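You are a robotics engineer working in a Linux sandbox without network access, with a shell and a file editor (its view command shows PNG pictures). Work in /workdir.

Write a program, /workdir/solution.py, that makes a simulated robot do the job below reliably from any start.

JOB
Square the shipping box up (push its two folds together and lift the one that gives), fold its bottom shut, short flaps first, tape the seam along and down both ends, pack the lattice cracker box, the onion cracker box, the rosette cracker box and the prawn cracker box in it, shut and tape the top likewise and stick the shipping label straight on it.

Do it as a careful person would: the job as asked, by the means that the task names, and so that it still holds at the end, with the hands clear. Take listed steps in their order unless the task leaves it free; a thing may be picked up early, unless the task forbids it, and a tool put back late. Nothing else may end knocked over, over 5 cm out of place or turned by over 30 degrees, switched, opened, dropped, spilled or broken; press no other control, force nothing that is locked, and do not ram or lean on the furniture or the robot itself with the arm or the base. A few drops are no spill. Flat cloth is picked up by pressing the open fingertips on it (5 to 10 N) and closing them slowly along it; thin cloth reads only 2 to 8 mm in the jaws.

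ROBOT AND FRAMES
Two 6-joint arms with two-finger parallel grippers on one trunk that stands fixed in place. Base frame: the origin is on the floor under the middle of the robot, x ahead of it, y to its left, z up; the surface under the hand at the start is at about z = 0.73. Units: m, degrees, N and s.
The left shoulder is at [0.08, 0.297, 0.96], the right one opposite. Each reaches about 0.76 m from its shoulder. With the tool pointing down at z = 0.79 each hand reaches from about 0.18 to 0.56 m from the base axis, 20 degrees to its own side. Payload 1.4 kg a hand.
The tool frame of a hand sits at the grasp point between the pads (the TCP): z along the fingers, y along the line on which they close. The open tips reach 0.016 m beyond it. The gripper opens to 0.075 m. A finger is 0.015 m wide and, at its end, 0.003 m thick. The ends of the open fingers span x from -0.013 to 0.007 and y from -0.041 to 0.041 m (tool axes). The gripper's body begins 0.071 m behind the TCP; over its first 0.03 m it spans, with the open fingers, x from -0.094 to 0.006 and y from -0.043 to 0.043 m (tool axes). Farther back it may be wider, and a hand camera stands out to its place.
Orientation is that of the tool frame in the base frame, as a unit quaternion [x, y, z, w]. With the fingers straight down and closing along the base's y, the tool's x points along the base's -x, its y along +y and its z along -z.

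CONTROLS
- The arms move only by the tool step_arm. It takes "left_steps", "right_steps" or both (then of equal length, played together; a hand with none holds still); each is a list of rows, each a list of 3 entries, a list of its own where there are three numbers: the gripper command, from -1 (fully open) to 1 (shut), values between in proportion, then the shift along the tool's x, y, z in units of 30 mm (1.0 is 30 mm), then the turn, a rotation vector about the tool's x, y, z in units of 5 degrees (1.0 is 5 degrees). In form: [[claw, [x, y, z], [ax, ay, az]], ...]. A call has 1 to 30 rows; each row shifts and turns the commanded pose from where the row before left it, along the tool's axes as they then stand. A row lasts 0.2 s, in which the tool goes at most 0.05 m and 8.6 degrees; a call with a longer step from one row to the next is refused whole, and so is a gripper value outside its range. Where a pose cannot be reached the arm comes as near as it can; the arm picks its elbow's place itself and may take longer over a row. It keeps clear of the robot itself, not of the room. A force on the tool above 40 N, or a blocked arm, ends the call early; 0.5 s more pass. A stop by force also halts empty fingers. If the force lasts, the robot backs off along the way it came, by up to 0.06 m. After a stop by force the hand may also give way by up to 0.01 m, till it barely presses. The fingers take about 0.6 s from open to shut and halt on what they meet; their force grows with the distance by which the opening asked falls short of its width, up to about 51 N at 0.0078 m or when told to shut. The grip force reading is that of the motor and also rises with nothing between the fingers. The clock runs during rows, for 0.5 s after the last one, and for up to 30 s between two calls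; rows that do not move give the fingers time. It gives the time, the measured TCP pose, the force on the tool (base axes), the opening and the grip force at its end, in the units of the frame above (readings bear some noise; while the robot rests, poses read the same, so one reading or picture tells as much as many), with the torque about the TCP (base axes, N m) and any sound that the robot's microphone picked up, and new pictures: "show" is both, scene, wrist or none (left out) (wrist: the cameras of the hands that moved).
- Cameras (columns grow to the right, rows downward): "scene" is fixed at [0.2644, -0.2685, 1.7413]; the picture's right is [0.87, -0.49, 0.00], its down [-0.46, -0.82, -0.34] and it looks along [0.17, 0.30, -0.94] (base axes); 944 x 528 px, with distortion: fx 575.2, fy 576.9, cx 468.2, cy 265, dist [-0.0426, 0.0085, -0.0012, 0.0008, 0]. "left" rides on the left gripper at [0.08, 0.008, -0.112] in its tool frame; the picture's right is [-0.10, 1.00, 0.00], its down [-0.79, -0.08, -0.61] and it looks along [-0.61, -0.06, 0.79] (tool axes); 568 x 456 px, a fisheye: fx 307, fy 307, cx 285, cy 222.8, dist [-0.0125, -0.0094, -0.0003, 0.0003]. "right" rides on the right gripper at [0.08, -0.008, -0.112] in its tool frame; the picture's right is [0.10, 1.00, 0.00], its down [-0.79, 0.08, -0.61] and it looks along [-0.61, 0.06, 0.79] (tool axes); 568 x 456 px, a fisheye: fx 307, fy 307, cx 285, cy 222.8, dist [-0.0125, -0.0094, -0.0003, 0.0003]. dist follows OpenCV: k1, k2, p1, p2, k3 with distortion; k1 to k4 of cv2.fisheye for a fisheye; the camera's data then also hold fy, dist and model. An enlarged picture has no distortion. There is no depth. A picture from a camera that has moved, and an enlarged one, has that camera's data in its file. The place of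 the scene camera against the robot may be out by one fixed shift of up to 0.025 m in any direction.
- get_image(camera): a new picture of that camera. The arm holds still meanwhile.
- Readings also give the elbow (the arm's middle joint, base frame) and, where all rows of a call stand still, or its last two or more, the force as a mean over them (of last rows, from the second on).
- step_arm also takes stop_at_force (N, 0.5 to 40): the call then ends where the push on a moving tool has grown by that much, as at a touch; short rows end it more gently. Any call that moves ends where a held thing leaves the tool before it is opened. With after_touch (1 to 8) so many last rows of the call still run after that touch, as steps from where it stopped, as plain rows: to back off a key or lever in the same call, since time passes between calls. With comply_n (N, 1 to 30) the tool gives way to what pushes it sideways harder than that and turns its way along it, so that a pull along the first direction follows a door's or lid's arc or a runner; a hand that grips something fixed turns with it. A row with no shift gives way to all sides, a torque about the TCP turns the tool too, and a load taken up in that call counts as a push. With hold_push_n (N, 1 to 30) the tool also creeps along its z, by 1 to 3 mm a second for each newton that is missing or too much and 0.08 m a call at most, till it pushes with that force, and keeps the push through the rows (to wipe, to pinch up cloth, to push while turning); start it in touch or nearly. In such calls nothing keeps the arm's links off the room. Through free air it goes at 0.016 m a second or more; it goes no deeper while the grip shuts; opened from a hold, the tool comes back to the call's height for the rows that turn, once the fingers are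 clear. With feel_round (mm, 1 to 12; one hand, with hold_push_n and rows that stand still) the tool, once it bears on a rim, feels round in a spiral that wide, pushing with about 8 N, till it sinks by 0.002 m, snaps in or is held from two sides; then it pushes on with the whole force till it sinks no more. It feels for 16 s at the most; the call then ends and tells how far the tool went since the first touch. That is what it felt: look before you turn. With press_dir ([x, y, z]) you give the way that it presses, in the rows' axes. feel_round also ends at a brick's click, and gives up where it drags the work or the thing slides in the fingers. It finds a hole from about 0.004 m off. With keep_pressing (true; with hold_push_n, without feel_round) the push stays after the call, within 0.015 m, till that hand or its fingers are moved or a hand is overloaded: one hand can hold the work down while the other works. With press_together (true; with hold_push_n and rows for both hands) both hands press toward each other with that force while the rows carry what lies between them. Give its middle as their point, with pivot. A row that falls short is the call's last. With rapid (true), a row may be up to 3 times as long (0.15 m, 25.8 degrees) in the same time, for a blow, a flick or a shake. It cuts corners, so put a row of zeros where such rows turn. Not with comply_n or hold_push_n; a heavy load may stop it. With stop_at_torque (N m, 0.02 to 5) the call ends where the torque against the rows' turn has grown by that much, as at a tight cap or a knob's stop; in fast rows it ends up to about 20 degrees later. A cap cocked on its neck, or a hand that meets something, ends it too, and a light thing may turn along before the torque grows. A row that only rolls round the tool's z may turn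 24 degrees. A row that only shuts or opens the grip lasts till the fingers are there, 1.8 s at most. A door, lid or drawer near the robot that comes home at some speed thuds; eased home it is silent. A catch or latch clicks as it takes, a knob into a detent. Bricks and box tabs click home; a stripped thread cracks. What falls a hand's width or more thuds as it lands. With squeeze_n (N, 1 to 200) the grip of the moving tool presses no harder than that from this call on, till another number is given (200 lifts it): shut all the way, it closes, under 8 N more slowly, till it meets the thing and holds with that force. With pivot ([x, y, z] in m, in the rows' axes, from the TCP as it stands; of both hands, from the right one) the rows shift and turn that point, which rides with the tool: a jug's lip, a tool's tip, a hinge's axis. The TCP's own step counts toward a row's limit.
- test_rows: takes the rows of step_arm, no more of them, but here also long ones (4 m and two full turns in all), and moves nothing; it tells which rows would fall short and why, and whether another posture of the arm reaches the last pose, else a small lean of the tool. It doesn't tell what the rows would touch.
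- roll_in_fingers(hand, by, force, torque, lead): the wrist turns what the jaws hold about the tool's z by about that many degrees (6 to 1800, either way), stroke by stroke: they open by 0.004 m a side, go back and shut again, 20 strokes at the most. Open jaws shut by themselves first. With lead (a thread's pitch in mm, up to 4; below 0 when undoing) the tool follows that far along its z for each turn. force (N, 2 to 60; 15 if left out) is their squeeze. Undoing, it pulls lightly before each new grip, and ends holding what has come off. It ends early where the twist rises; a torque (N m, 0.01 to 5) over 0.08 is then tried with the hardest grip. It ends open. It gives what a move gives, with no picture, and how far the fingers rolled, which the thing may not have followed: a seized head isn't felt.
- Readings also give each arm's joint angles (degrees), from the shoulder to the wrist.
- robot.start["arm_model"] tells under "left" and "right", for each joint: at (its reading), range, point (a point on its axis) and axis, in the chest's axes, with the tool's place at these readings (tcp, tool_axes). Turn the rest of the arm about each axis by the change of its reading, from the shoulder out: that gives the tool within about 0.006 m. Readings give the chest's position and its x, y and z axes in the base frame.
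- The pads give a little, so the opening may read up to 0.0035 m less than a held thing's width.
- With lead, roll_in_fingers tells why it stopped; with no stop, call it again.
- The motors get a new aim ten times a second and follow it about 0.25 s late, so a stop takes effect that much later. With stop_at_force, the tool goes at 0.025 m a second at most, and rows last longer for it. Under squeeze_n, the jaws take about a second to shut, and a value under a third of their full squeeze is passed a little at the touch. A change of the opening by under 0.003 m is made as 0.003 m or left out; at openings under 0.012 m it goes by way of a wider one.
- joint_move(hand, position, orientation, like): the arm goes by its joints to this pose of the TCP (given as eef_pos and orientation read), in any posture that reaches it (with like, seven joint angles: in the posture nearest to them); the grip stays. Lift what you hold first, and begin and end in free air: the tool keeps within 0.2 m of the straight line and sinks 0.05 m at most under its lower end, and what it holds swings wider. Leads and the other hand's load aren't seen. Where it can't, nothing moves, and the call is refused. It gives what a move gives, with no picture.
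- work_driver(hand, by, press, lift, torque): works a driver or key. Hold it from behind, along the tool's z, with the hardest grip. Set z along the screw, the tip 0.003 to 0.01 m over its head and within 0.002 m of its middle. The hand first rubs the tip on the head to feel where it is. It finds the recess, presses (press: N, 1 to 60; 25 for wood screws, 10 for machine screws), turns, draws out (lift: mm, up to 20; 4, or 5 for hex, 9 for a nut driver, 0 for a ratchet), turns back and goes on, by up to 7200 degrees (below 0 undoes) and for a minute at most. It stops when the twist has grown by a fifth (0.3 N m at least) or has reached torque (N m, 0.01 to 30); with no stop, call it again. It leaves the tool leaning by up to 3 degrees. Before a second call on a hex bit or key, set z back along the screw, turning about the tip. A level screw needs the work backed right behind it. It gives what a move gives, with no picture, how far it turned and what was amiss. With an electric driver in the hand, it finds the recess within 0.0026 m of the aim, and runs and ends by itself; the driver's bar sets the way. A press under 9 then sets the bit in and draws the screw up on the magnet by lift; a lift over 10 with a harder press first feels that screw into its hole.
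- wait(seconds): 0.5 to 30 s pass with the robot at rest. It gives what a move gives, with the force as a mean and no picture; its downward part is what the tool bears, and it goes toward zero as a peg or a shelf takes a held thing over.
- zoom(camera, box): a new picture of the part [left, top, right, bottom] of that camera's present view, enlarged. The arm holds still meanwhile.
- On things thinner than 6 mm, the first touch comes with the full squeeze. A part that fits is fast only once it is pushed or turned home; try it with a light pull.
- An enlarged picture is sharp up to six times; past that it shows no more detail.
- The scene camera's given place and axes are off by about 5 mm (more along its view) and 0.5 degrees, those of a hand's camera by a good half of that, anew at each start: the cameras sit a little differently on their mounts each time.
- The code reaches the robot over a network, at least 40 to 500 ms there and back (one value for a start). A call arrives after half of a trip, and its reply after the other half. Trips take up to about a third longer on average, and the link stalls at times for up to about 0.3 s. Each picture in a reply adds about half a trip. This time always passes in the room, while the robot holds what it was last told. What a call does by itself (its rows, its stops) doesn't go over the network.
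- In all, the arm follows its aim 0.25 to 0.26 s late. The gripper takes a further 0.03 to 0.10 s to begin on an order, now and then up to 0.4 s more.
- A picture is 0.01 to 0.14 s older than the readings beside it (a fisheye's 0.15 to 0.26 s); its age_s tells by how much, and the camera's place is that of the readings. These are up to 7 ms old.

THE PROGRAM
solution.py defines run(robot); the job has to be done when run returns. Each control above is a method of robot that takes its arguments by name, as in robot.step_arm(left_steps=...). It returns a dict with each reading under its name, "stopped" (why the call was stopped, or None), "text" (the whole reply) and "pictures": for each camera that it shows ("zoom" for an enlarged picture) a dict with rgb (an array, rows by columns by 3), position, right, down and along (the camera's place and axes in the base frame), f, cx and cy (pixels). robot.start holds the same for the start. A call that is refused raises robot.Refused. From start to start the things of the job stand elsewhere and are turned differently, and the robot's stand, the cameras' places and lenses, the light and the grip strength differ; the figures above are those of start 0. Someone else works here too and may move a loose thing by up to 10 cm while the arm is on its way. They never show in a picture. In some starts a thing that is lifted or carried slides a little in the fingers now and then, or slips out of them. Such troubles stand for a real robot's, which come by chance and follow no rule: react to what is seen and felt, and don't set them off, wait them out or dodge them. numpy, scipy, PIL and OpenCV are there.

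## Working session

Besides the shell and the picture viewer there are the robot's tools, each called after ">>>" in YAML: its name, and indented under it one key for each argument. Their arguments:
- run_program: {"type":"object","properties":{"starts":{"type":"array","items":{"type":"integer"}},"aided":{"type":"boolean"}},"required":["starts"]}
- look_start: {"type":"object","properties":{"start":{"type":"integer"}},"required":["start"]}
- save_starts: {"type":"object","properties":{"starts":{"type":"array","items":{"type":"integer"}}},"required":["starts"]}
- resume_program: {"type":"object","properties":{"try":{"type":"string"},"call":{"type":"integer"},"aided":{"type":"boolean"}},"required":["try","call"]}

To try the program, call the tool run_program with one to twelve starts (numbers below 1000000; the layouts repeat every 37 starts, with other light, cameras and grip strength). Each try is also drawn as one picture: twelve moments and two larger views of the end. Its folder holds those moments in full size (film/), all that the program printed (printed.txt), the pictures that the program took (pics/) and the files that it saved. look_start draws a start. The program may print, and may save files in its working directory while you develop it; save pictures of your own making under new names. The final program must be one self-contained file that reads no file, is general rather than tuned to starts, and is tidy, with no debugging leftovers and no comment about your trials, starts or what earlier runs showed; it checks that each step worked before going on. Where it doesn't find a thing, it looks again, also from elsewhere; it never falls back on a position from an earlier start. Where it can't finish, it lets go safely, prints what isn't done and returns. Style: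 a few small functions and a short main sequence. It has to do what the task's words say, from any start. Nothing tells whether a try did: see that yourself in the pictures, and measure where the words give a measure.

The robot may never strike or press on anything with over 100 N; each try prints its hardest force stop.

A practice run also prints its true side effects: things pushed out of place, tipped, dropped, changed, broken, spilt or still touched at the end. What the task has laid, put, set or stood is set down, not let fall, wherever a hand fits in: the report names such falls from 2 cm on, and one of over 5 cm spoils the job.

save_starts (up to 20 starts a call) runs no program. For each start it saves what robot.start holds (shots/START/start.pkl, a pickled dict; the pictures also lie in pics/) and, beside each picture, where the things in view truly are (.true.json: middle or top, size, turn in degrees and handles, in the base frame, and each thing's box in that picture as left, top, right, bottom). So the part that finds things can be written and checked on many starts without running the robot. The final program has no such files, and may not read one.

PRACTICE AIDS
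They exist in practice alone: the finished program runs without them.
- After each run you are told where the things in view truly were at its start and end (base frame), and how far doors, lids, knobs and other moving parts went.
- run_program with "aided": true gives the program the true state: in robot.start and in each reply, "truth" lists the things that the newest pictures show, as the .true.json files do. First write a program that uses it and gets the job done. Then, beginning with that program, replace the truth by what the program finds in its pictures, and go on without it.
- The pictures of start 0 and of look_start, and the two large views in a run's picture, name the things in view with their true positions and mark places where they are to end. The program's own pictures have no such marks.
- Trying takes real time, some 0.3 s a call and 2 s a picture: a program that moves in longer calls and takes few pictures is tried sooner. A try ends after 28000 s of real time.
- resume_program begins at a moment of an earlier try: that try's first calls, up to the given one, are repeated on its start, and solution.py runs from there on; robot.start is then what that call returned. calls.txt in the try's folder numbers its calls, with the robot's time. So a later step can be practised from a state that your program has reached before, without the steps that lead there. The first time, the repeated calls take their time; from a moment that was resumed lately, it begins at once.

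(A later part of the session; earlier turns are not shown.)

```bash
cd /workdir && sed -n 796,826p solution.py; sed -n '/^def lengthwise/,/^class Scene/p' solution.py | head -30; cat src/y_dev.py
```

```text
GUN_OUTLINE = np.vstack([grid((-0.06, 0, 0.06), [0], [0]), HUB + 0.055 * toward(np.arange(0, 360, 45)), ROLLER + [0.015, 0, 0]])
CRACKER_OUTLINE = grid((-0.043, 0, 0.043), (-0.027, 0.027), [0])
TABLE_TOP = np.array([0.362, 0.603, 1])
TABLE_RIM = model((rim(0.33, 0.57), "table"), (rim(0.39, 0.63), "beyond"))
THINGS = dict(  # model, height of its frame, and the middle and half sizes of the room that it takes
    table=(model((sheet(0, 0, 0.362, 0.603), "table")), TABLE, (0, 0, -0.02), (0.36, 0.6, 0.02)),
    leaflet=(model(([[LEAF, 0.21 * Y, LEAF]], "paper")), TABLE, (0.1, 0, 0.13), (0.105, 0.215, 0.14)),
    flat=(model((moved(LYING, carton(2)), "card")), 0.7365, (0, 0, 0), (0.192, 0.13, 0.006)),
    label=(model((sheet(0, 0, 0.057, 0.038), "label"), (brick((0.055, 0.06, 0.037), (0.03, 0, -0.038)), "feeder")),
           0.805, (0.015, 0, -0.037), (0.073, 0.061, 0.038)),
    gun=(model((brick((0.064, 0.01, 0.0135), 0.002 * Z), "red"), (TAPE, "roll"), (disc(HUB + 0.026 * Z, 0.035), "red"),
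               (disc(HUB + 0.025 * Z, 0.051), "roll"), (DRUM, "roll")), 0.759, (0.09, 0.012, 0), (0.156, 0.066, 0.03)),
    **{name: (cracker_model(name), 0.749, (0, 0, 0), (0.0425, 0.027, 0.019)) for name in CRACKERS})
FALLEN = {name: [(model((brick(half), name)), TABLE + half[2], (0, 0, 0), half)
                 for half in ((0.0425, 0.027, 0.019), (0.0425, 0.019, 0.027), (0.019, 0.027, 0.0425))] for name in CRACKERS}
# ---------------------------------------------------------------- what is where

def lengthwise(views, F):
    """Turns the flat box's frame the right way round: the dark slit between its upper flaps is nearer to the fold that stays down."""
    def shade(view, F):
        lines = grid(np.arange(-0.042, -0.017, 0.002), np.r_[-0.12:-0.06:0.01, 0.07:0.13:0.01], [0.002])
        u, v = np.clip(view.pixels(place(inverse(view.T) @ F, lines)), 0, view.size - 1).astype(int).T
        light, seen = view.tones[v, u, 2].reshape(13, -1), (view.free[v, u] > 0.5).reshape(13, -1).all(0)
        return ((light.max(0) - light.min(0)) * seen).sum()

    return max(F, F @ HALF_TURN, key=lambda F: sum(shade(view, F) for view in views))


class Scene:
    """The cameras' calibration and the frames of the things on the table."""

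def lengthwise(views, F):
    """Turns the flat box's frame the right way round: the dark slit between its upper flaps is nearer to the fold that stays down."""
    def shade(view, F):
        lines = grid(np.arange(-0.042, -0.017, 0.002), np.r_[-0.12:-0.06:0.01, 0.07:0.13:0.01], [0.002])
        u, v = np.clip(view.pixels(place(inverse(view.T) @ F, lines)), 0, view.size - 1).astype(int).T
        light, seen = view.tones[v, u, 2].reshape(13, -1), (view.free[v, u] > 0.5).reshape(13, -1).all(0)
        return ((light.max(0) - light.min(0)) * seen).sum()

    return max(F, F @ HALF_TURN, key=lambda F: sum(shade(view, F) for view in views))


class Scene:
MOST = 4
import sys, builtins, pickle, time as _time, traceback, io, glob, re
np.set_printoptions(precision=3, suppress=True, linewidth=220)
_log = open("log.txt", "w")
def log(*a, **k):
    builtins.print(*a, **k, file=_log); _log.flush()
TRUTH = {}
def print(*a): log('\n', now(), *a, end='')
class Spy:
    def __init__(s, robot):
        s.r, s.start, s.Refused, s.t = robot, robot.start, robot.Refused, 0; s.note(robot.start); SPY[:] = [s]
    def note(s, r):
        for t in r.get("truth", []): TRUTH[t["name"]] = dict(t, when=s.r._n)
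        s.t = r.get("time", s.t); s.last = r if "left_contact_force" in r else getattr(s, "last", None)
        if r.get("stopped"): log(" STOP", s.r._n - 1, r["stopped"][8:(400 if "TEXT" in TRACE else 70)], end="")
        if r.get("heard") and not MUTE: log(" <%s>" % re.sub("[^a-z]+", " ", str(r["heard"])).strip()[:24], end="")
        for l in r["text"].split("\n"):
            if "out of reach" in l: log(" SHORT", s.r._n - 1, l[:1], l if "TEXT" in TRACE else l[l.find("("):][:90].replace("the ", ""), end="")
        return r
    def __getattr__(s, name):
        return lambda **k: s.note(getattr(s.r, name)(**k))
SPY = []
def now(): return "#%d" % (SPY[0].r._n - 1)
def fresh(name):
    t = TRUTH.get(name); return t if t and t["when"] >= SPY[0].r._n - 3 else None
def true_spot(name):
    if name == "flat":
        i = TRUTH.get("shipping box inside"); return i and np.r_[(np.array(i["top"]) + 0.08 * toward(i["yaw"]) + 0.045 * toward(i["yaw"] + 90))[:2], i["yaw"]]
    t = TRUTH.get(dict(label="shipping label", gun="red tape gun").get(name, name + " cracker box"))
    if not t: return None
    if name == "gun": return np.r_[(np.array(t["centre"]) + spin(2, t["yaw"]) @ [-0.0934, -0.017, 0])[:2], t["yaw"]]
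    return np.r_[t["centre"][:2], t["yaw"] + 90 * (name == "label")]
def off(name, T):
    t = true_spot(name)
    if t is None: return sp(T) if name != "leaflet" else ""
    d = spot_of(T) - t; return "%.0f,%.0f/%.0f" % (d[0] * 1000, d[1] * 1000, wrapped(d[2]))
def ints(v): return ",".join("-" if x is None else "%.0f" % x for x in v)
def sp(T): s = spot_of(T); return "(%.3f,%.3f,%.0f)" % tuple(s)
def true_box(empty=True):
    """true frame in the bottom-up convention (or top-up), shear, upper angles"""
    w = [t["now"] if n != "back" else 180 - t["now"] for n in ("left", "right", "back") for t in [fresh("shipping box %s wall" % n)] if t]
    sh = w[0] if w else 90; F = carton(sh); P, Q, ang = [], [], [None] * 4
    for k, n in enumerate(("left", "right", "front", "back")):
        t = fresh("shipping box %s wall" % n) or (n == "front" and fresh("shipping box"))
        if t: P.append(F[3 * k, 0]); Q.append(t["centre"])
        for j, end in ((1, "bottom"), (2, "top")):
            t = fresh("shipping box %s %s flap" % (n, end))
            if t:
                P.append(F[3 * k + j, 0] - F[3 * k + j, 2]); Q.append(t["pivot"])
                if (j == 1) == empty: ang[k if empty or k > 1 else 1 - k] = t["now"]
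    if len(P) < 3 or np.linalg.svd(P - np.mean(P, 0))[1][1] < 0.01: return None, sh, ang
    P, Q = np.array(P), np.array(Q); R = Rotation.align_vectors(Q - Q.mean(0), P - P.mean(0))[0].as_matrix()
    T = pose(Q.mean(0) - R @ P.mean(0), R)
    return (T, sh, ang) if empty else (T @ pose(R=spin(1, 180)), 180 - sh, ang)
def box_truth(box, ref=None):
    T, sh, ang = true_box(box.empty); out = "T%.0f[%s]" % (sh, ints(ang))
    if T is None: return out
    if ref is None: d = difference(box.T, T); return out + " e%s/%.0f" % (ints(d[3:] * 1000), d[2])
    D = inverse(ref) @ T; return out + " @%s/%s" % (ints(D[:3, 3] * 1000), ints(difference(D, pose())[:3])) + (" P%s th%.0f" % (" ".join(ints(place(inverse(T) @ a.pose, a.tip) * 1000) for a in box.rig.arms), np.degrees(np.arccos(T[2, 2]))) if "PTS" in TRACE else "")
TRACE = set(); _go = Rig.go
def go(s, goals, within=pose(), *a, **k):
    st = [f for f in traceback.extract_stack() if f.name not in ("go", "settle", "<listcomp>", "roll", "hover")][-1:]; st = [f for f in st if f.name in TRACE]
    if not st: return _go(s, goals, within, *a, **k)
    e = _go(s, goals, within, *a, **dict(k, show="scene")); out = ""
    for arm, way in goals.items():
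        T = goal_in(within, way[-1] if isinstance(way, list) else way)[0]; R = within[:3, :3]
        out += " %s%s f%s" % (arm.name[0], ints((place(arm.pose, arm.tip) - place(T, arm.tip)) @ R * 1000), ints(np.array(SPY[0].last[arm.name + "_contact_force"]) @ R))
    if len(s.right.held) > 2: out += gun_truth(s.right, within)
    log("\n ", now(), "L%d" % st[-1].lineno, out, box_truth(BOX[0], within), end=""); return e
def gun_truth(arm, B):
    t = fresh("red tape gun"); G = arm.pose @ inverse(arm.grip); out = " R%s" % ints(place(inverse(B) @ G, ROLLER) * 1000 - 1000 * LID * Z)
    if t and t["when"] == SPY[0].r._n:
        out += " G%s %s" % (ints((np.array(t["centre"]) - place(G, np.array([0.0934, 0.017, 0]))) @ B[:3, :3] * 1000), {k: v for k, v in t.items() if k not in ("name", "centre", "size", "when")} if "RAW" in TRACE else "")
    return out
Rig.go = go; BOX = []
class _P(pickle.Pickler):
    def persistent_id(s, o):
        if isinstance(o, Spy): return "robot"
        if isinstance(o, type) and globals().get(o.__name__) is o: return o.__name__
def _make(cls): return cls.__new__(cls)
def save(scene, tag, name):
    objs = dict(scene=scene, rig=scene.rig, left=scene.rig.left, right=scene.rig.right, box=scene.box)
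    def enc(v):
        for k, o in objs.items():
            if o is not None and v is o: return "@" + k
        return type(v)(map(enc, v)) if isinstance(v, (tuple, list)) else v
    n = SPY[0].r._n - 1
    pickle.dump(dict({k: {a: enc(v) for a, v in vars(o).items() if a != "robot"} for k, o in objs.items() if o}, t=SPY[0].t), open(f"state_{tag}.pkl", "wb"))
    log(f"\n== {tag} {name} #{n} t={SPY[0].t:.0f}", end="")
def restore(robot, data):
    data['scene'].setdefault('misses', dict.fromkeys(THINGS, 0))
    objs = {k: _make(c) for k, c in dict(scene=Scene, rig=Rig, left=Arm, right=Arm, box=Box).items() if k in data}
    def dec(v):
        return objs[v[1:]] if isinstance(v, str) and v[:1] == "@" else type(v)(map(dec, v)) if isinstance(v, (tuple, list)) else v
    for k, o in objs.items(): vars(o).update({a: dec(v) for a, v in data[k].items()})
    objs["scene"].form = {n: THINGS[n] if n == "gun" else f for n, f in objs["scene"].form.items()}
    for k, d in (("box", dict(taped=RESUME[1] % 50 > 5, packed=list(CRACKERS) * (RESUME[1] % 50 > 7))), ("left", dict(holds=None, adrift=None)), ("right", dict(holds=None, adrift=None))):
        for a, v in d.items(): vars(objs[k]).setdefault(a, v)
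    for k in ("left", "right"): objs[k].folded = Arm(k, objs[k].side).folded
    objs["rig"].robot = Spy(robot); return objs["scene"]
_find = Scene.find
def find(s, name, views, spots=None):
    before = dict(s.at); ok = _find(s, name, views, spots); log("", name[:3], ok and off(name, s.at[name]), end=";"); FINDS.append(0)
    pickle.dump(dict(name=name, at=before, after=s.at.get(name), ok=ok, spots=None if spots is None else np.float16(spots), true=true_spot(name), views=dumped(views)), open("find_%s_%d.pkl" % (now()[1:], len(FINDS)), "wb"))
    return ok
FINDS = []
def dumped(views): return [(v.T, v.spread, np.packbits(v.free > 0.5), v.tag) for v in views]
Scene.find = find
_Fit = Fit.__init__
def _init(s, *a, **k): _Fit(s, *a, **k); LAST[:] = [s]
LAST = []; Fit.__init__ = _init
_look = Box.look; _fit = Box.fit; SH = []
def fit(s, views, *a): r = _fit(s, views, *a); SH.append((r, views, LAST[0])); return r
def tcp_shifts(rig, fit):
    out = ""
    for v, n in zip(fit.views, fit.nudges):
        for a in rig.arms:
            if v.tag[1] == a.name: p = place(inverse(a.mount), 0 * X); out += " %s%s" % (a.name[0], ints((place(nudged(v.T, n), p) - place(v.T, p)) * 1000))
    return out
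Box.fit = fit
def look(s, *a, **k):
    guess = copy.copy(s); name = traceback.extract_stack()[-2].name; ok = False; SH.clear()
    try: d = _look(s, *a, **k); ok = True; return d
    finally:
        log("\n", now(), name[:9], sp(s.T), "mv%.0f" % (length(s.T[:3, 3] - guess.T[:3, 3]) * 1000), "%.0f[%s]" % (s.shear, ints(s.upper)), "/".join("%.0f" % (100 * r[0]) for r in SH[:13]), box_truth(s) + tcp_shifts(s.rig, max(SH, key=lambda r: r[0])[2]), "" if ok else "FAILED", end="")
        pickle.dump(dict(T=guess.T, shear=guess.shear, upper=guess.upper, lower=guess.lower, a=a, k=k, truth={n: t for n in TRUTH for t in [fresh(n)] if t},
                         views=dumped(SH[0][1])), open("look_%s.pkl" % now()[1:], "wb"))
Box.look = look
_view = Scene.view
def view(s, arm=None, *a, **k):
    v = _view(s, arm, *a, **k); name = arm.name if arm else "scene"; v.tag = (int(v.picture["rgb"][::7, ::7].sum()), name, s.tone.get(name, 0.)); return v
_send = Rig.send
def send(s, ways, options):
    stopped = _send(s, ways, options); row = int(re.search(r"row (\d+)", stopped).group(1)) - 1 if stopped and "row" in stopped else -1
    for arm, way in ways.items():
        d = difference(way[min(row, len(way) - 1)], arm.reading)
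        if length(d[3:]) > 0.11 or stopped: log(" [%s gap%.0f/%.0f q%s f%.0f]" % (arm.name[0], length(d[3:]) * 1000, length(d[:3]), ints(arm.ik(way[min(row, len(way) - 1)]) - arm.ik(arm.reading)), length(np.array(SPY[0].last[arm.name + "_contact_force"]))), end="")
    return stopped
Rig.send = send
_jump = Rig.jump
def jump(s, arm, T):
    before, t = [a.reading for a in s.arms], SPY[0].t; _jump(s, arm, T)
    log(" JUMP%s" % arm.name[0], "moved", *["%.0f" % (1000 * apart(a.reading, b)) for a, b in zip(s.arms, before)], "%.1fs" % (SPY[0].t - t), end="")
Rig.jump = jump
Scene.view = view
_best = Station.best
def best(s, *a, **k):
    T, score = _best(s, *a, **k)
    if traceback.extract_stack()[-2].name != "make_room": log(" spot", sp(T), "%.0f" % score, end="")
    return T, score
Station.best = best
_take, _put = take, put
def take(scene, arm, name, grip):
    log("\n", now(), "take", arm.name[0], name[:3], "%.0f" % slanted(scene, arm, name, scene.at[name], grip[None])[1][0], end=""); r = _take(scene, arm, name, grip); log(" w%.0f" % (arm.width * 1000), r, end=""); return r
def put(scene, arm, name, T):
    log("\n", now(), "put", name[:3], sp(T), end=""); return _put(scene, arm, name, T)
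_regard = regard_gun
def regard_gun(scene):
    r = _regard(scene); d = difference(scene.rig.right.grip, TAPING_GRIP); log(" inhand %.0f %s %.0f" % (d[1], ints(d[3:] * 1000), 100 * LAST[0].share), end=""); return r
_roll = Strip.roll
def roll(s, *a, **k):
    n = len(s.rig.heard); MUTE[:] = [1]; r = _roll(s, *a, **k); MUTE.clear(); h = "".join(w[0].upper() for w in re.findall("rip|snap|thud", s.rig.heard[n:]))
    y = place(inverse(s.B) @ s.right.pose, s.right.tip)[1]
    log(" %.0f,%.0f%s%s" % (s.x * 1000, s.z * 1000, "y%.0f" % (y * 1000) if abs(y) > 0.005 else "", h), end=""); return r
Strip.roll = roll; MUTE = []
_label_in = label_in
def label_in(scene, T, reach):
    r = _label_in(scene, T, reach); t = fresh("shipping label"); log("\n", now(), "label_in", r, "%.2f" % LAST[0].share, t and (ints(place(inverse(T), np.array(t["centre"])) * 1000), "%.0f" % wrapped(t["yaw"] + 90 - heading_of(T), 180)), end=""); return r
```

```bash
cd /workdir && cat /tmp/sv.py; cat /tmp/h2.py | head -60; nproc; free -g
```

```text
# offline replay of a survey: python3 sv.py RUN_startN ...
exec(open('/tmp/h2.py').read())
def truth_of(n):
    out={}
    for f in glob.glob(f'/workdir/shots/{n%37}/pics/*.true.json'):
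        t=json.load(open(f)); out.update({x['name']:x for x in (t if isinstance(t,list) else t['things'])})
    return out
def true_spot(TR,name):
    if name=='flat':
        i=TR.get('shipping box inside'); return i and np.r_[(np.array(i['top'])+0.08*toward(i['yaw'])+0.045*toward(i['yaw']+90))[:2],i['yaw']]
    t=TR.get(dict(label='shipping label',gun='red tape gun').get(name,name+' cracker box'))
    if not t: return None
    if name=='gun': return np.r_[(np.array(t['centre'])+spin(2,t['yaw'])@[-0.0934,-0.017,0])[:2],t['yaw']]
    return np.r_[t['centre'][:2],t['yaw']+90*(name=='label')]
def off(TR,name,T):
    t=true_spot(TR,name)
    if t is None: return '(%.2f,%.2f,%.0f)'%tuple(spot_of(T))
    d=spot_of(T)-t; return '%.0f,%.0f/%.0f'%(d[0]*1000,d[1]*1000,wrapped(d[2]))
SH=[]; _F=Fit.__init__
def _i(s,*a,**k): _F(s,*a,**k); SH.append(s.share)
Fit.__init__=_i
class Replay(Fake):
    def __init__(s,d):
        n=int(d.split('start')[-1]); Fake.__init__(s,n%37); s.files=sorted(f for f in glob.glob(f'/workdir/runs/{d}/pics/*.png'))
        s.start['pictures']={c:loadpic(f'/workdir/runs/{d}/pics/000_{c}.png') for c in('scene','left','right')}
        s.q={c:[f for f in s.files if f.endswith(c+'.png')][1:] for c in('scene','left','right')}; s.TR=truth_of(n)
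    def get_image(s,camera): return dict(pictures={camera:loadpic(s.q[camera].pop(0))})
def replay(d):
    r=Replay(d); s=Scene(Rig(r)); m0={a:inverse(pose(Fake(int(d.split('start')[-1])%37).start[a.name+'_eef_pos'],Rotation.from_quat(r.start[a.name+'_orientation']).as_matrix()))@camera_pose(Fake(int(d.split('start')[-1])%37).start['pictures'][a.name]) for a in s.rig.arms}
    for a in s.rig.arms: a.camera=m0[a]
    def park(arm): arm.q=np.array([5 if arm.side>0 else -65,-35,110,65,90,0.]); arm.aim=arm.pose
    def transit(arm,*a,**k): arm.q=arm.ik(camera_pose(loadpic(r.q[arm.name][0]))@inverse(m0[arm]))+arm.offset; arm.aim=arm.pose
    s.park=park; s.rig.transit=transit; s.rig.grip=lambda *a,**k:0; s.postures=lambda arm,count,*t:range(count)
    if int(d[:3])<94:
        s.postures=lambda arm,count,*t:range(6); r.q['scene']=r.q['scene'][:1]*20; v0=s.view; keep={}
        def view(arm=None):
            if arm: return v0(arm)
            if not keep: keep[0]=v0()
            return copy.copy(keep[0])
        s.view=view; [park(a) for a in s.rig.arms]; view()
    s.seek=lambda n:print(' SEEK',n,end='')
    f0=s.find; s.seen=[]
    def find(name,views,*a,**k):
        SH.clear(); ok=f0(name,views,*a,**k); s.seen.append((name,views)); print('',name[:3],ok and off(r.TR,name,s.at[name]),'/'.join('%.0f'%(100*x) for x in SH),end=';'); SH.clear(); return ok
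    s.find=find; s.TR=r.TR
    return s
if __name__=='__main__' and sys.argv[0].endswith('sv.py'):
  for d in sys.argv[1:]:
    s=replay(d); t=time.time(); print(d,end='')
    try: s.survey()
    except (Trouble,IndexError) as e: print(' EXC',repr(e),end='')
    print('\n   =>',*[n[:3]+' '+off(s.TR,n,T)+';' for n,T in s.at.items()],'%.0fs'%(time.time()-t))
import re,os,sys,glob,json,pickle,time; os.chdir('/tmp')
from PIL import Image
exec(''.join(open(f).read() for f in sorted(glob.glob('/workdir/src/[a-x]_*.py'))))
np.set_printoptions(precision=3,suppress=True,linewidth=200)
def tile(ims,cols,w,out='/workdir/pics/a.png'):
    ims=[cv2.resize(i,(w,int(i.shape[0]*w/i.shape[1])),interpolation=cv2.INTER_AREA) for i in ims]; h=max(i.shape[0] for i in ims); o=np.zeros((h*-(-len(ims)//cols),w*cols,3),np.uint8)
    for k,i in enumerate(ims): o[k//cols*h:k//cols*h+len(i),k%cols*w:k%cols*w+w]=i
    Image.fromarray(o).save(out)
def loadpic(f):
    p=json.load(open(f[:-4]+'.json')); p['rgb']=np.array(Image.open(f).convert('RGB')); p['dist']=np.array(p.get('dist',[0]*5)); return p
def draw(view,fits=(),r=1):
    im=np.ascontiguousarray(view.picture['rgb']).copy(); im[view.free<0.5]=im[view.free<0.5]//2+np.array([0,0,60],np.uint8)
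    for f in fits:
        for e in f.edges():
            if e.view is view:
                for (u,v),o in zip(e.uv,e.outline): cv2.circle(im,(int(round(u)),int(round(v))),r,(255,0,0) if o else (0,255,255),-1)
    return im
class Fake:
    class Refused(Exception): pass
    def __init__(s,n): s.start=pickle.load(open(f'/workdir/shots/{n}/start.pkl','rb'))
    def get_image(s,camera): return s.start
    def step_arm(s,**k):
        for h in('left','right'):
            if h+'_steps' in k:
                T=pose(s.start[h+'_eef_pos'],Rotation.from_quat(s.start[h+'_orientation']).as_matrix())
                for g,d,w in k[h+'_steps']: T=T@pose(np.array(d)*0.03,Rotation.from_rotvec(np.array(w)*5,degrees=True).as_matrix())
                s.start[h+'_eef_pos']=T[:3,3]; s.start[h+'_orientation']=Rotation.from_matrix(T[:3,:3]).as_quat(); s.start[h+'_grip_width']=(1-g)*0.0375
        return s.start
HS={}
def hashed(d):
    if d not in HS: HS[d]={int(np.array(Image.open(g).convert('RGB'))[::7,::7].sum()):g for g in glob.glob(d+'/pics/*.png')}
    return HS[d]
def undump(d,views):
    out=[]
    for T,spread,free,(n,name,tone) in views:
        f=hashed(d)[n]
        v=View(loadpic(f),T,(1,1),tone); v.spread=spread; v.free=np.unpackbits(free)[:v.free.size].reshape(v.free.shape).astype(np.float32); v.file=f; out.append(v)
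    return out
2
               total        used        free      shared  buff/cache   available
Mem:               3           0           3           0           0           3
Swap:              0           0           0
```

View /workdir/runs/148_start303/film.png

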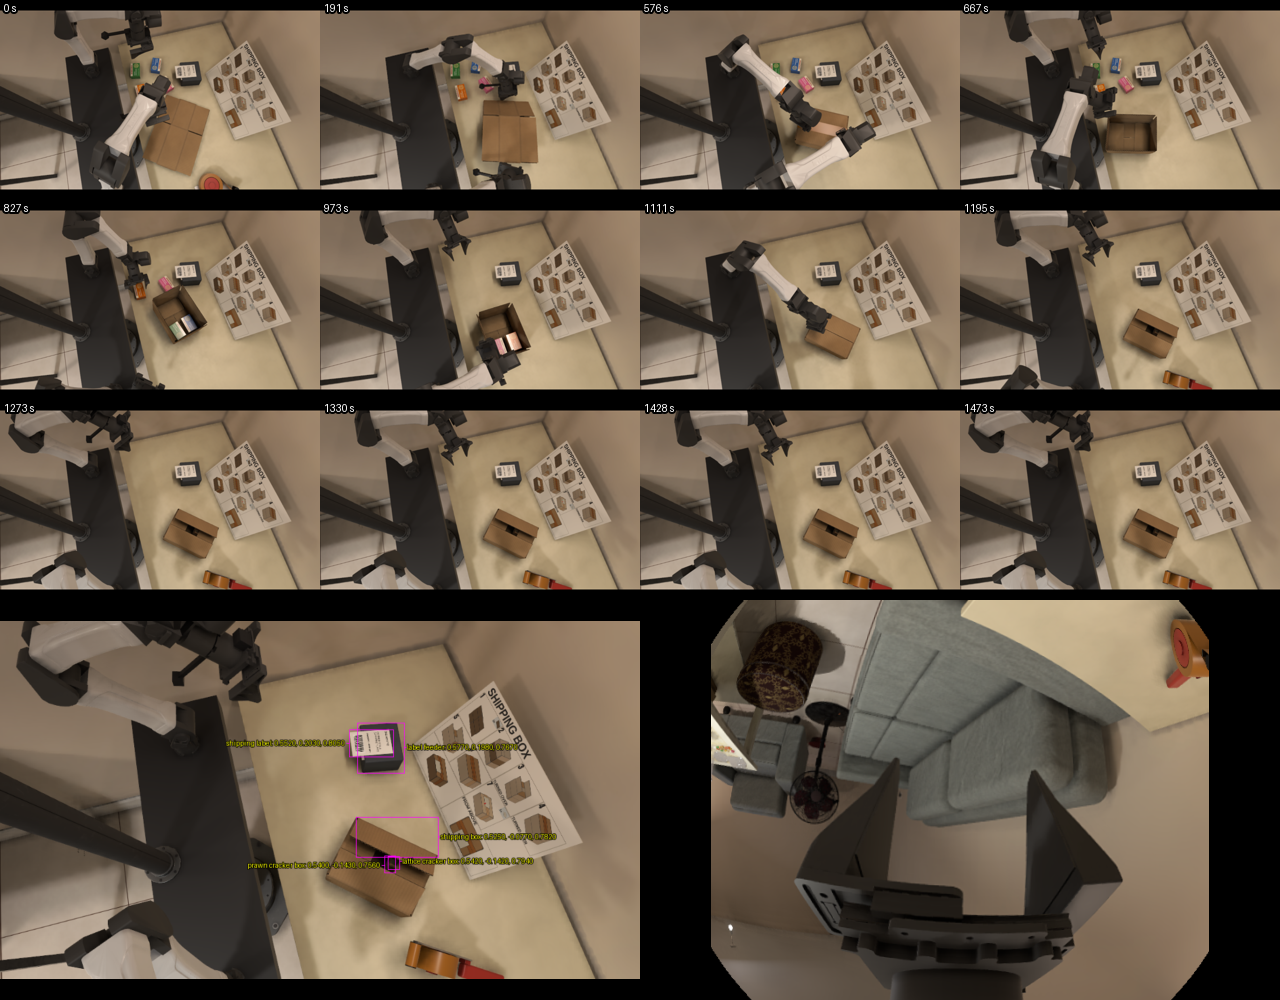

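View /workdir/runs/148_start307/film.png

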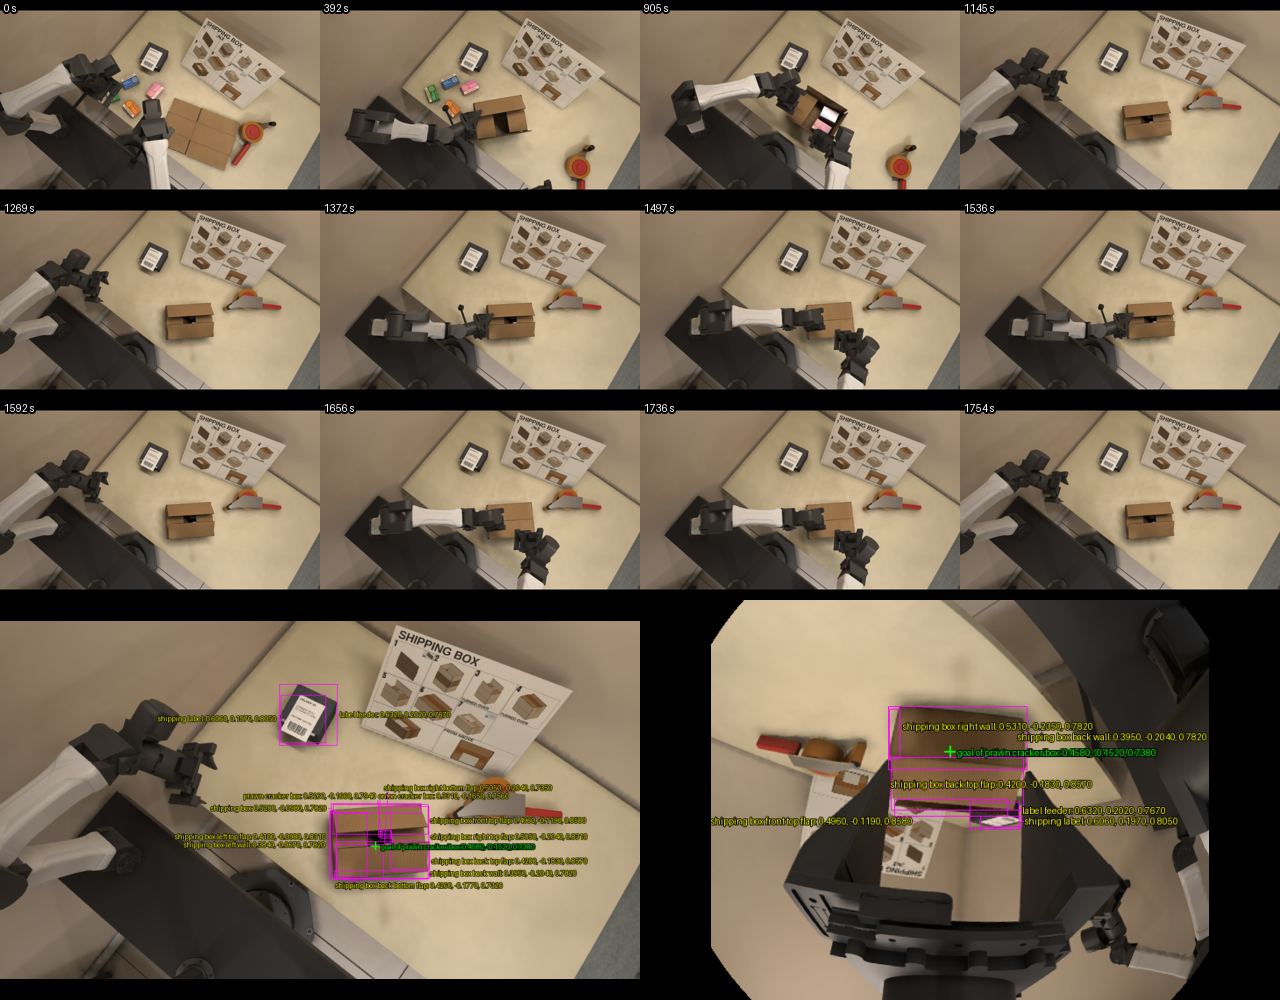

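```bash
cd /workdir && cat src/e_things.py; cat src/h_tape.py
```

```text
# ---------------------------------------------------------------- the tape gun and the cracker boxes

def from_above(places, z, ends, pitches):
    """Grips across a thing's y."""
    x, end, pitch = grid(places, ends, pitches).T
    return pose(np.c_[x, 0 * x, z + 0 * x], down(end, pitch))


LOOSE = ("gun",) + CRACKERS
HANDLE_GRIPS = np.vstack([from_above([0.025], -0.004, [0], range(10, 51, 10)), from_above([0.03], -0.004, [180], range(-30, 31, 10))])
CRACKER_GRIPS = from_above((-0.022, 0, 0.022), 0.003, (0, 180), range(-30, 61, 10))
NOSE_GRIPS = pose(ROLLER + 0.008 * Z, down(*grid((-30, 150), range(-20, 41, 10)).T))
GUN_STEPS = grid(*[np.arange(-0.16, 0.17, 0.02)] * 2, range(-60, 61, 15))
PACKING_GRIPS = np.array([CRACKER_GRIP, HALF_TURN @ CRACKER_GRIP])
SLANTS = grid((0, -11, 11, -22, 22, -40, 40), (0, -6, 6), (0, -11, 11))


def holding(arm, name, grip):
    """Notes that the arm holds a thing by this grip."""
    T, arm.grip = inverse(grip), grip
    if name == "gun":
        arm.carry([[*place(T, HUB), 0.055], [*place(T, ROLLER), 0.022], [*place(T, -0.05 * X), 0.02]], 5, place(T, 0.11 * X), place(T, ROLLER), name)
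    else:
        arm.carry([[*place(T, x * X), 0.03] for x in (-0.025, 0.025)], 0.5, name=name)
    return arm


def span(name):
    return 0.058 if name == "gun" else OPEN


def hovering(T):
    return raised(backed(T, 0.035), 0.04)


def handling(scene, arm, name, T):
    """How easily the open hand gets to poses at a thing."""
    arm, blocks = copy.copy(arm), scene.blocks(name)
    arm.carry(None)
    return np.minimum(np.minimum(*(arm.ease(pose(), P, blocks, span(name) - 0.005, TABLE - 0.014) for P in (T, hovering(T)))), 8)


def slanted(scene, arm, name, T, grips):
    """For each grip on a thing in frame T, the easiest slant of it, which the jaws straighten as they shut, and its score."""
    R = spin(2, SLANTS[:, 2]) @ spin(0, SLANTS[:, 0]) @ spin(1, SLANTS[:, 1])
    poses = pose(grips[:, None, :3, 3] + np.maximum(np.abs(SLANTS[:, :1]) - 22, 0) / 3500 * Z, R @ grips[:, None, :3, :3])
    score = handling(scene, arm, name, T @ poses) - np.abs(SLANTS) @ [1 / 6, 1 / 8, 1 / 4]
    return poses[np.arange(len(grips)), score.argmax(1)], score.max(1)


def on_edge(scene, name):
    return scene.form[name][1] > THINGS[name][1] + 0.002


def readiness(scene, name):
    """The easiest of the grips by which a thing is used, and its score."""
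    arm, grips = (scene.rig.right, GUN_GRIP[None]) if name == "gun" else (scene.rig.left, PACKING_GRIPS)
    score = slanted(scene, arm, name, scene.at[name], grips)[1] - 99 * on_edge(scene, name) - 2 * scene.misses[name]
    return grips[score.argmax()], score.max()


def take(scene, arm, name, grip):
    """Takes a thing up; returns whether it lay as expected and is in the hand."""
    rig, before, form = scene.rig, scene.at[name], scene.form[name]
    slant = slanted(scene, arm, name, before, grip[None])[0][0]
    above = blend(slant, hovering(slant), 0.7)
    scene.transit(arm, before @ hovering(slant), OPEN)
    rig.settle({arm: above}, before, 1)
    scene.recheck(name)
    T = scene.at[name]
    T = T @ HALF_TURN if name in CRACKERS and T[:3, 0] @ before[:3, 0] < 0 else T
    if apart(T, before) > 0.025 or scene.form[name][1] != form[1]:
        return False
    arm.jaws, scene.aside[name] = span(name), T
    rig.settle({arm: above}, T, tolerance=0.003)
    if rig.settle({arm: slant}, T, tolerance=0.003, blocked=0.018) < 0.018:
        rig.grip(arm, 0, 4, squeeze_n=200 if name == "gun" else 25)
    if abs(arm.width - (0.022 if name == "gun" else 2 * form[3][1] - 0.001)) > 0.007:
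        scene.misses[name] += 1
        rig.grip(arm, OPEN)
        rig.go({arm: hovering(arm.pose)})
        scene.recheck(name)
        return False
    found = (inverse(T) @ arm.pose)[:3] * [[1], [0], [1]]
    holding(arm, name, pose(found[:, 3], frame(found[:, 2], found[:, 0])))
    scene.misses[name] = 0
    del scene.at[name]
    rig.go({arm: hovering(T @ slant)}, speed=0.015)
    return still_held(scene, arm, name)


def still_held(scene, arm, name):
    """Whether a thing is still in the hand; if it has slipped out, it is looked for."""
    if arm.width > 0.012:
        return True
    arm.carry(None)
    scene.rig.grip(arm, OPEN, 1)
    scene.seek(name)
    return False


def regard_gun(scene):
    """Finds by the right hand's camera how the gun sits in the fingers, in which it sags; returns whether it showed."""
    right, (faces, colours) = scene.rig.right, THINGS["gun"][0]
    pads = pose(right.grip[:3, 3])
    right.carry(None)

    def grip(x):
        return nudged(pads, x) @ inverse(pads) @ right.grip

    fit = Fit(lambda x: moved(right.pose @ inverse(grip(x)), faces), colours, np.zeros(6), (1, 6, 1, 0.005, 0.001, 0.002),
              [scene.view(right, (0.2, 0.001))], 0.015, 0.004)
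    holding(right, "gun", grip(fit.x * (fit.share > 0.5)))
    return fit.share > 0.5


def put(scene, arm, name, T):
    """Sets the thing in the hand down in frame T."""
    if name == "gun" and arm.side < 0:
        regard_gun(scene)
    rig, goal = scene.rig, T @ (slanted(scene, arm, name, T, arm.grip[None])[0][0] if name == "gun" else arm.grip)
    scene.transit(arm, hovering(goal), speed=0.025)
    rig.settle({arm: blend(goal, hovering(goal), 0.4)}, tries=1)
    if still_held(scene, arm, name):
        rig.go({arm: (raised(goal, -0.004), -2 * Z)}, learn=0.5, touching=[arm], speed=0.006)
        arm.carry(None)
        rig.go({arm: raised(goal, -0.002)}, speed=0.006)
        rig.grip(arm, span(name) if name == "gun" else min(arm.width + 0.018, OPEN))
        if T[2, 2] < 0.9:
            rig.go({arm: backed(arm.pose, 0.045)}, speed=0.012)
        arm.jaws = OPEN
        rig.go({arm: hovering(arm.pose)}, speed=0.02)
        scene.at[name], scene.form[name] = level(spot_of(T), THINGS[name][1]), THINGS[name]
        scene.recheck(name)


def free_frames(scene, name, z):
    """Frames in which a thing has room on its side of the table, scored by how far they are from the work and the edges."""
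    if name == "gun":
        spots, outline = grid(np.arange(0, 0.6, 0.025), np.arange(-0.75, -0.35, 0.025), range(-70, 101, 10)), GUN_OUTLINE
    else:
        spots, outline = grid(np.arange(0.2, 0.7, 0.025), np.arange(0.05, 0.6, 0.025), range(0, 360, 30)), CRACKER_OUTLINE
    frames = level(spots, z)
    frames = frames[scene.room(frames, outline, (name,), -0.01) > 5]
    P = place(frames, outline)
    inside = -block_gap(P, 0, (scene.at["table"], TABLE_TOP)).max(1)
    return frames, 60 * np.minimum(length(P[..., :2] - [0.45, -0.1]).min(1), 0.36) + 40 * np.minimum(inside, 0.08)


def grips_on(scene, name):
    return HANDLE_GRIPS if name == "gun" else CRACKER_GRIPS[np.abs(CRACKER_GRIPS[:, 0, 3]) < scene.form[name][3][0]]


def handiness(scene, name, arms):
    """The score of the easiest grip that one of the arms can get on a thing."""
    return max(slanted(scene, arm, name, scene.at[name], grips_on(scene, name))[1].max() for arm in arms)


def move(scene, name, frames, worth, least=-12):
    """Moves a thing to the one of the frames that is worth most, by grips that score at least this; returns whether it tried."""
    plans, family, misses = [], grips_on(scene, name), scene.misses[name]
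    for arm in scene.rig.arms:
        here = slanted(scene, arm, name, scene.at[name], family)[1] + min(misses, 2) * RANDOM.normal(size=len(family))
        for k in np.argsort(-here)[:12]:
            if here[k] > max(here.max() - 4, least):
                there = handling(scene, arm, name, frames @ family[k]) if len(frames) > 1 else slanted(scene, arm, name, frames, family[[k]])[1]
                score = 3 * np.minimum(there, 5) + 5 * min(here[k], 3) + here[k] / 2 + worth
                plans += [(score.max(), arm, frames[score.argmax()], family[k])] * bool(there[score.argmax()] > least)
    if not plans:
        return False
    _, arm, T, grip = max(plans, key=lambda plan: plan[0])
    if name in CRACKERS:
        if min(apart(T @ turn, scene.at[name]) for turn in (pose(), HALF_TURN)) < 0.03 and not misses:
            return False
        scene.park(scene.rig.other(arm))
    if take(scene, arm, name, grip):
        put(scene, arm, name, T)
    if name in CRACKERS and arm.side < 0:
        scene.park(arm)
    return True


def handle_reach(scene, frames):
    return handling(scene, scene.rig.right, "gun", frames[:, None] @ HANDLE_GRIPS[::2]).max(1)


def next_drag(scene):
    """The gun's frames on a short, free way to where its handle can be reached, and the grip by which to pull it."""
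    distance, heading = grid(np.arange(0.06, 0.25, 0.02), range(-53, 18, 10)).T
    frames = scene.at["gun"] @ pose(np.linspace(0, 1, 5)[:, None, None] * distance[:, None] * toward(heading))
    room = scene.room(frames, GUN_OUTLINE[3:], ("gun",), -0.01)
    way = frames[:, (handle_reach(scene, frames[-1]) - 15 * distance + np.minimum(room.min(0) - min(room[0, 0], 4), 0)).argmax()]
    return way, NOSE_GRIPS[handling(scene, scene.rig.right, "gun", way[:, None] @ NOSE_GRIPS).min(0).argmax()]


def drag_gun(scene):
    """Pulls the gun out by its nose, for its handle cannot be reached under the trunk."""
    rig, right = scene.rig, scene.rig.right
    way, grip = next_drag(scene)
    scene.transit(right, hovering(way[0] @ grip), OPEN)
    if scene.recheck("gun") < 0.03:
        way = scene.at["gun"] @ inverse(way[0]) @ way
        rig.settle({right: blend(grip, hovering(grip), 0.7)}, way[0])
        rig.settle({right: grip}, way[0], tolerance=0.003)
        rig.grip(right, 0, 4, squeeze_n=25)
        rig.go({right: list(way @ grip)}, learn=0.5, speed=0.01)
        rig.go({right: right.pose})
        scene.at["gun"] = level(spot_of(right.pose @ inverse(grip)), way[0, 2, 3])
        rig.grip(right, OPEN)
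        rig.go({right: hovering(right.pose)}, speed=0.02)
        scene.recheck("gun")


def clear_away(scene, name, later=None, reserved=(), least=-12):
    """Moves a thing out of the way and off the reserved blocks, to where it is easy to take up for its use in the later scene.

    A cracker box that stands on edge is laid over. Returns whether a move was tried.
    """
    arm, grips = (scene.rig.right, GUN_GRIP[None]) if name == "gun" else (scene.rig.left, PACKING_GRIPS)
    if name == "gun" and slanted(scene, arm, name, scene.at[name], HANDLE_GRIPS)[1].max() < min(
            1, handling(scene, arm, name, scene.at[name] @ NOSE_GRIPS).max()):
        drag_gun(scene)
        return True
    frames, score = free_frames(scene, name, THINGS[name][1])
    if not len(frames):
        return False
    ready = handling(later or scene, arm, name, frames[:, None] @ grips).max(1)
    if name in CRACKERS:
        score += 2 * np.minimum(handling(scene, arm, name, frames[:, None] @ CRACKER_GRIPS[::3]).max(1), 3)
        score += sum(200 * np.clip(block_gap(place(frames, CRACKER_OUTLINE) - 0.019 * Z, 0, block).min(1), -0.04, 0) for block in reserved)
    if on_edge(scene, name):
        half = scene.form[name][3]
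        R = spin(0, 60) if half[0] > half[1] else spin(1, 75)
        frames = frames @ pose((np.abs(R[2]) @ half + TABLE - THINGS[name][1]) * Z, R)
    return move(scene, name, frames, np.maximum(ready, ready / 5) + score, least)


# ---------------------------------------------------------------- taping

class Strip:
    """One strip of tape, rolled up the right end, along the seam and down the left end.

    x and z are where the roller is, with heights counted from the lid as the roller feels it, and y is where it finds the seam.
    """

    def __init__(self, box):
        self.box, self.rig, self.B, (self.left, self.right) = box, box.rig, box.T, box.rig.arms
        lean = np.clip(difference(TAPING_GRIP, self.right.grip)[1], -3, 3)
        self.grip = pose(ROLLER, spin(1, lean)) @ pose(-ROLLER) @ self.right.grip
        self.x = self.y = self.z = 0.

    def roll(self, x, z, tilt, push=(0, 0, 0), y=0., learn=0.5, speed=0.015, lid=None):
        """Moves the roller, and the left hand if it has a goal on the lid."""
        goals = {self.right: (rolling(x, z, tilt, self.y + y) @ self.grip, np.array(push)), **({self.left: lid} if lid else {})}
        self.rig.go(goals, self.B, learn, touching=[arm for arm in goals if goals[arm][1].any()], speed=speed)
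        self.x, _, self.z = place(inverse(self.B) @ self.right.pose, self.right.tip) - LID * Z

    def hover(self, x, z, tilt, y=0.):
        self.rig.settle({self.right: rolling(x, z, tilt, self.y + y) @ self.grip}, self.B, 4, 0.004, 0.7, 0.015)

    def lay(self, way, push, lid=None):
        """Rolls along a way until the tape is heard to run; if it is not, the roller presses harder and tries either side of the seam."""
        self.rig.heard = ""
        for y, harder in ((0, 1), (0, 1.4), (0.011, 1.4), (-0.011, 1.4), (0.02, 1.4), (-0.02, 1.4), (0, 1.9)):
            for x, z, tilt in way + way[-1:] * (1 + (y != 0)):
                self.roll(x, z, tilt, harder * push, y, lid=lid)
                if "rip" in self.rig.heard:
                    self.y += 0.8 * y
                    return
        raise Trouble("the tape does not run")

    def up_right_end(self):
        self.hover(0.085, 0.025, LEAD, -0.055)
        self.roll(0.085, 0.008, LEAD, -4 * Z, -0.055, speed=0.006)
        self.B = raised(self.B, self.z - 0.012)
        self.roll(0.1, 0.03, LEAD, y=-0.04)
        self.hover(0.14, 0.02, LEAD)
        self.hover(0.14, -0.048, LEAD)
        self.lay([(0.122, -0.054, LEAD), (0.122, -0.04, LEAD)], -4.5 * X)
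        self.roll(0.122, -0.027, LEAD, -4.5 * X)
        if self.z < -0.02:
            self.lay([(0.122, -0.008, LEAD)], -4.5 * X)
        edge = self.x
        self.roll(edge + 0.016, -0.01, LEAD)
        self.roll(edge + 0.016, 0.024, LEAD)
        self.hover(edge - 0.021, 0.022, LEAD)
        self.lay([(edge - 0.021, 0.012, 0), (edge - 0.038, 0.012, 0)], -7 * Z)

    def along_seam(self):
        """The left hand gives up the seam once the tape holds it, and then keeps the box from sliding."""
        box, rig, left = self.box, self.rig, self.left
        for x in (0.06, 0.037, 0.012):
            self.lay([(x, 0.012, 0)], -7 * Z)
        lift_off(box, left, (-0.04, 0.08, 0.06))
        box.scene.transit(left, box.T @ backed(on_lid(0.04), 0.03), 0)
        for x, tilt in ((-0.015, 15), (-0.045, 32), (-0.075, 48)):
            self.lay([(x, 0.012, tilt)], -7 * Z)
        rig.settle({left: on_lid(0.025)}, box.T)
        rig.go({left: (on_lid(0.002), -14 * Z)}, box.T, 0.5, touching=[left], speed=0.008)
        self.roll(-0.09, 0.012, 50, -6 * Z)
        self.B = raised(self.B, self.z - 0.012)
        for x in np.arange(-0.1, -0.16, -0.01):
            self.roll(x, 0.012, 50, -6 * Z, learn=0.2)
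            if self.z < 0.004:
                break
        self.hover(self.x - 0.008, -0.012, 50)

    def down_left_end(self):
        """Ends by tipping the gun until its blade parts the tape."""
        lid = (on_lid(0.002), -14 * Z - 3 * X)
        self.roll(self.x + 0.012, -0.012, 50, 4.5 * X, lid=lid)
        if self.z > -0.02:
            self.lay([(self.x, -0.031, 50)], 4.5 * X, lid)
        self.rig.heard = ""
        for z in (-0.047, -0.056):
            if "rip" not in self.rig.heard:
                self.roll(self.x, z, 50, 4.5 * X, lid=lid)
        for tilt in (42, 33, 25):
            if "snap" not in self.rig.heard.split("rip")[-1]:
                self.roll(self.x, -0.05, tilt, 4 * X)
        self.roll(self.x - 0.035, -0.05, 35, lid=(on_lid(0.002), -8 * Z))


def take_gun(box):
    """Takes the gun up and brings it over the box; one that sits badly in the hand is set down and taken anew."""
    scene, right = box.scene, box.rig.right
    for _ in range(8):
        if readiness(scene, "gun")[1] < 3:
            clear_away(scene, "gun")
        elif take(scene, right, "gun", GUN_GRIP):
            regard_gun(scene)
            scene.transit(right, box.T @ rolling(0.1, 0.06, LEAD, -0.05) @ TAPING_GRIP, speed=0.025)
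            if still_held(scene, right, "gun"):
                if regard_gun(scene) and apart(right.grip, TAPING_GRIP) < 0.035:
                    return
                put(scene, right, "gun", scene.aside["gun"])
    raise Trouble("the tape gun could not be taken up")


def tape_seam(box):
    """Lays a strip on the seam that the left hand holds shut."""
    scene, rig, (left, right) = box.scene, box.rig, box.rig.arms
    take_gun(box)
    strip = Strip(box)
    try:
        strip.up_right_end()
        strip.along_seam()
        strip.down_left_end()
    finally:
        T = shifted(inverse(box.T) @ right.pose, 0.015 * np.sign(strip.x) * (strip.z < 0) * X)
        rig.go({right: [T, raised(T, 0.05 - strip.z)]}, box.T, speed=0.015)
    lift_off(box, left, (-0.03, 0.03, 0.05))
    scene.watch(left, box.T)
    put(scene, right, "gun", scene.aside["gun"])
    scene.watch(right, box.T)
    box.look(0.03, 1, 3, unlikely=[dict(upper=np.array([90, 90, 53, 53.]))])
    check(box.upper.min() > 80, "the tape does not hold the seam")
    box.taped = True
```

```bash
cd /workdir && timeout 500 python3 /tmp/sv.py 148_start301
```

```text
148_start301 EXC Trouble('the left camera does not show the things')
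   => fla -7,20/0; 3s
```

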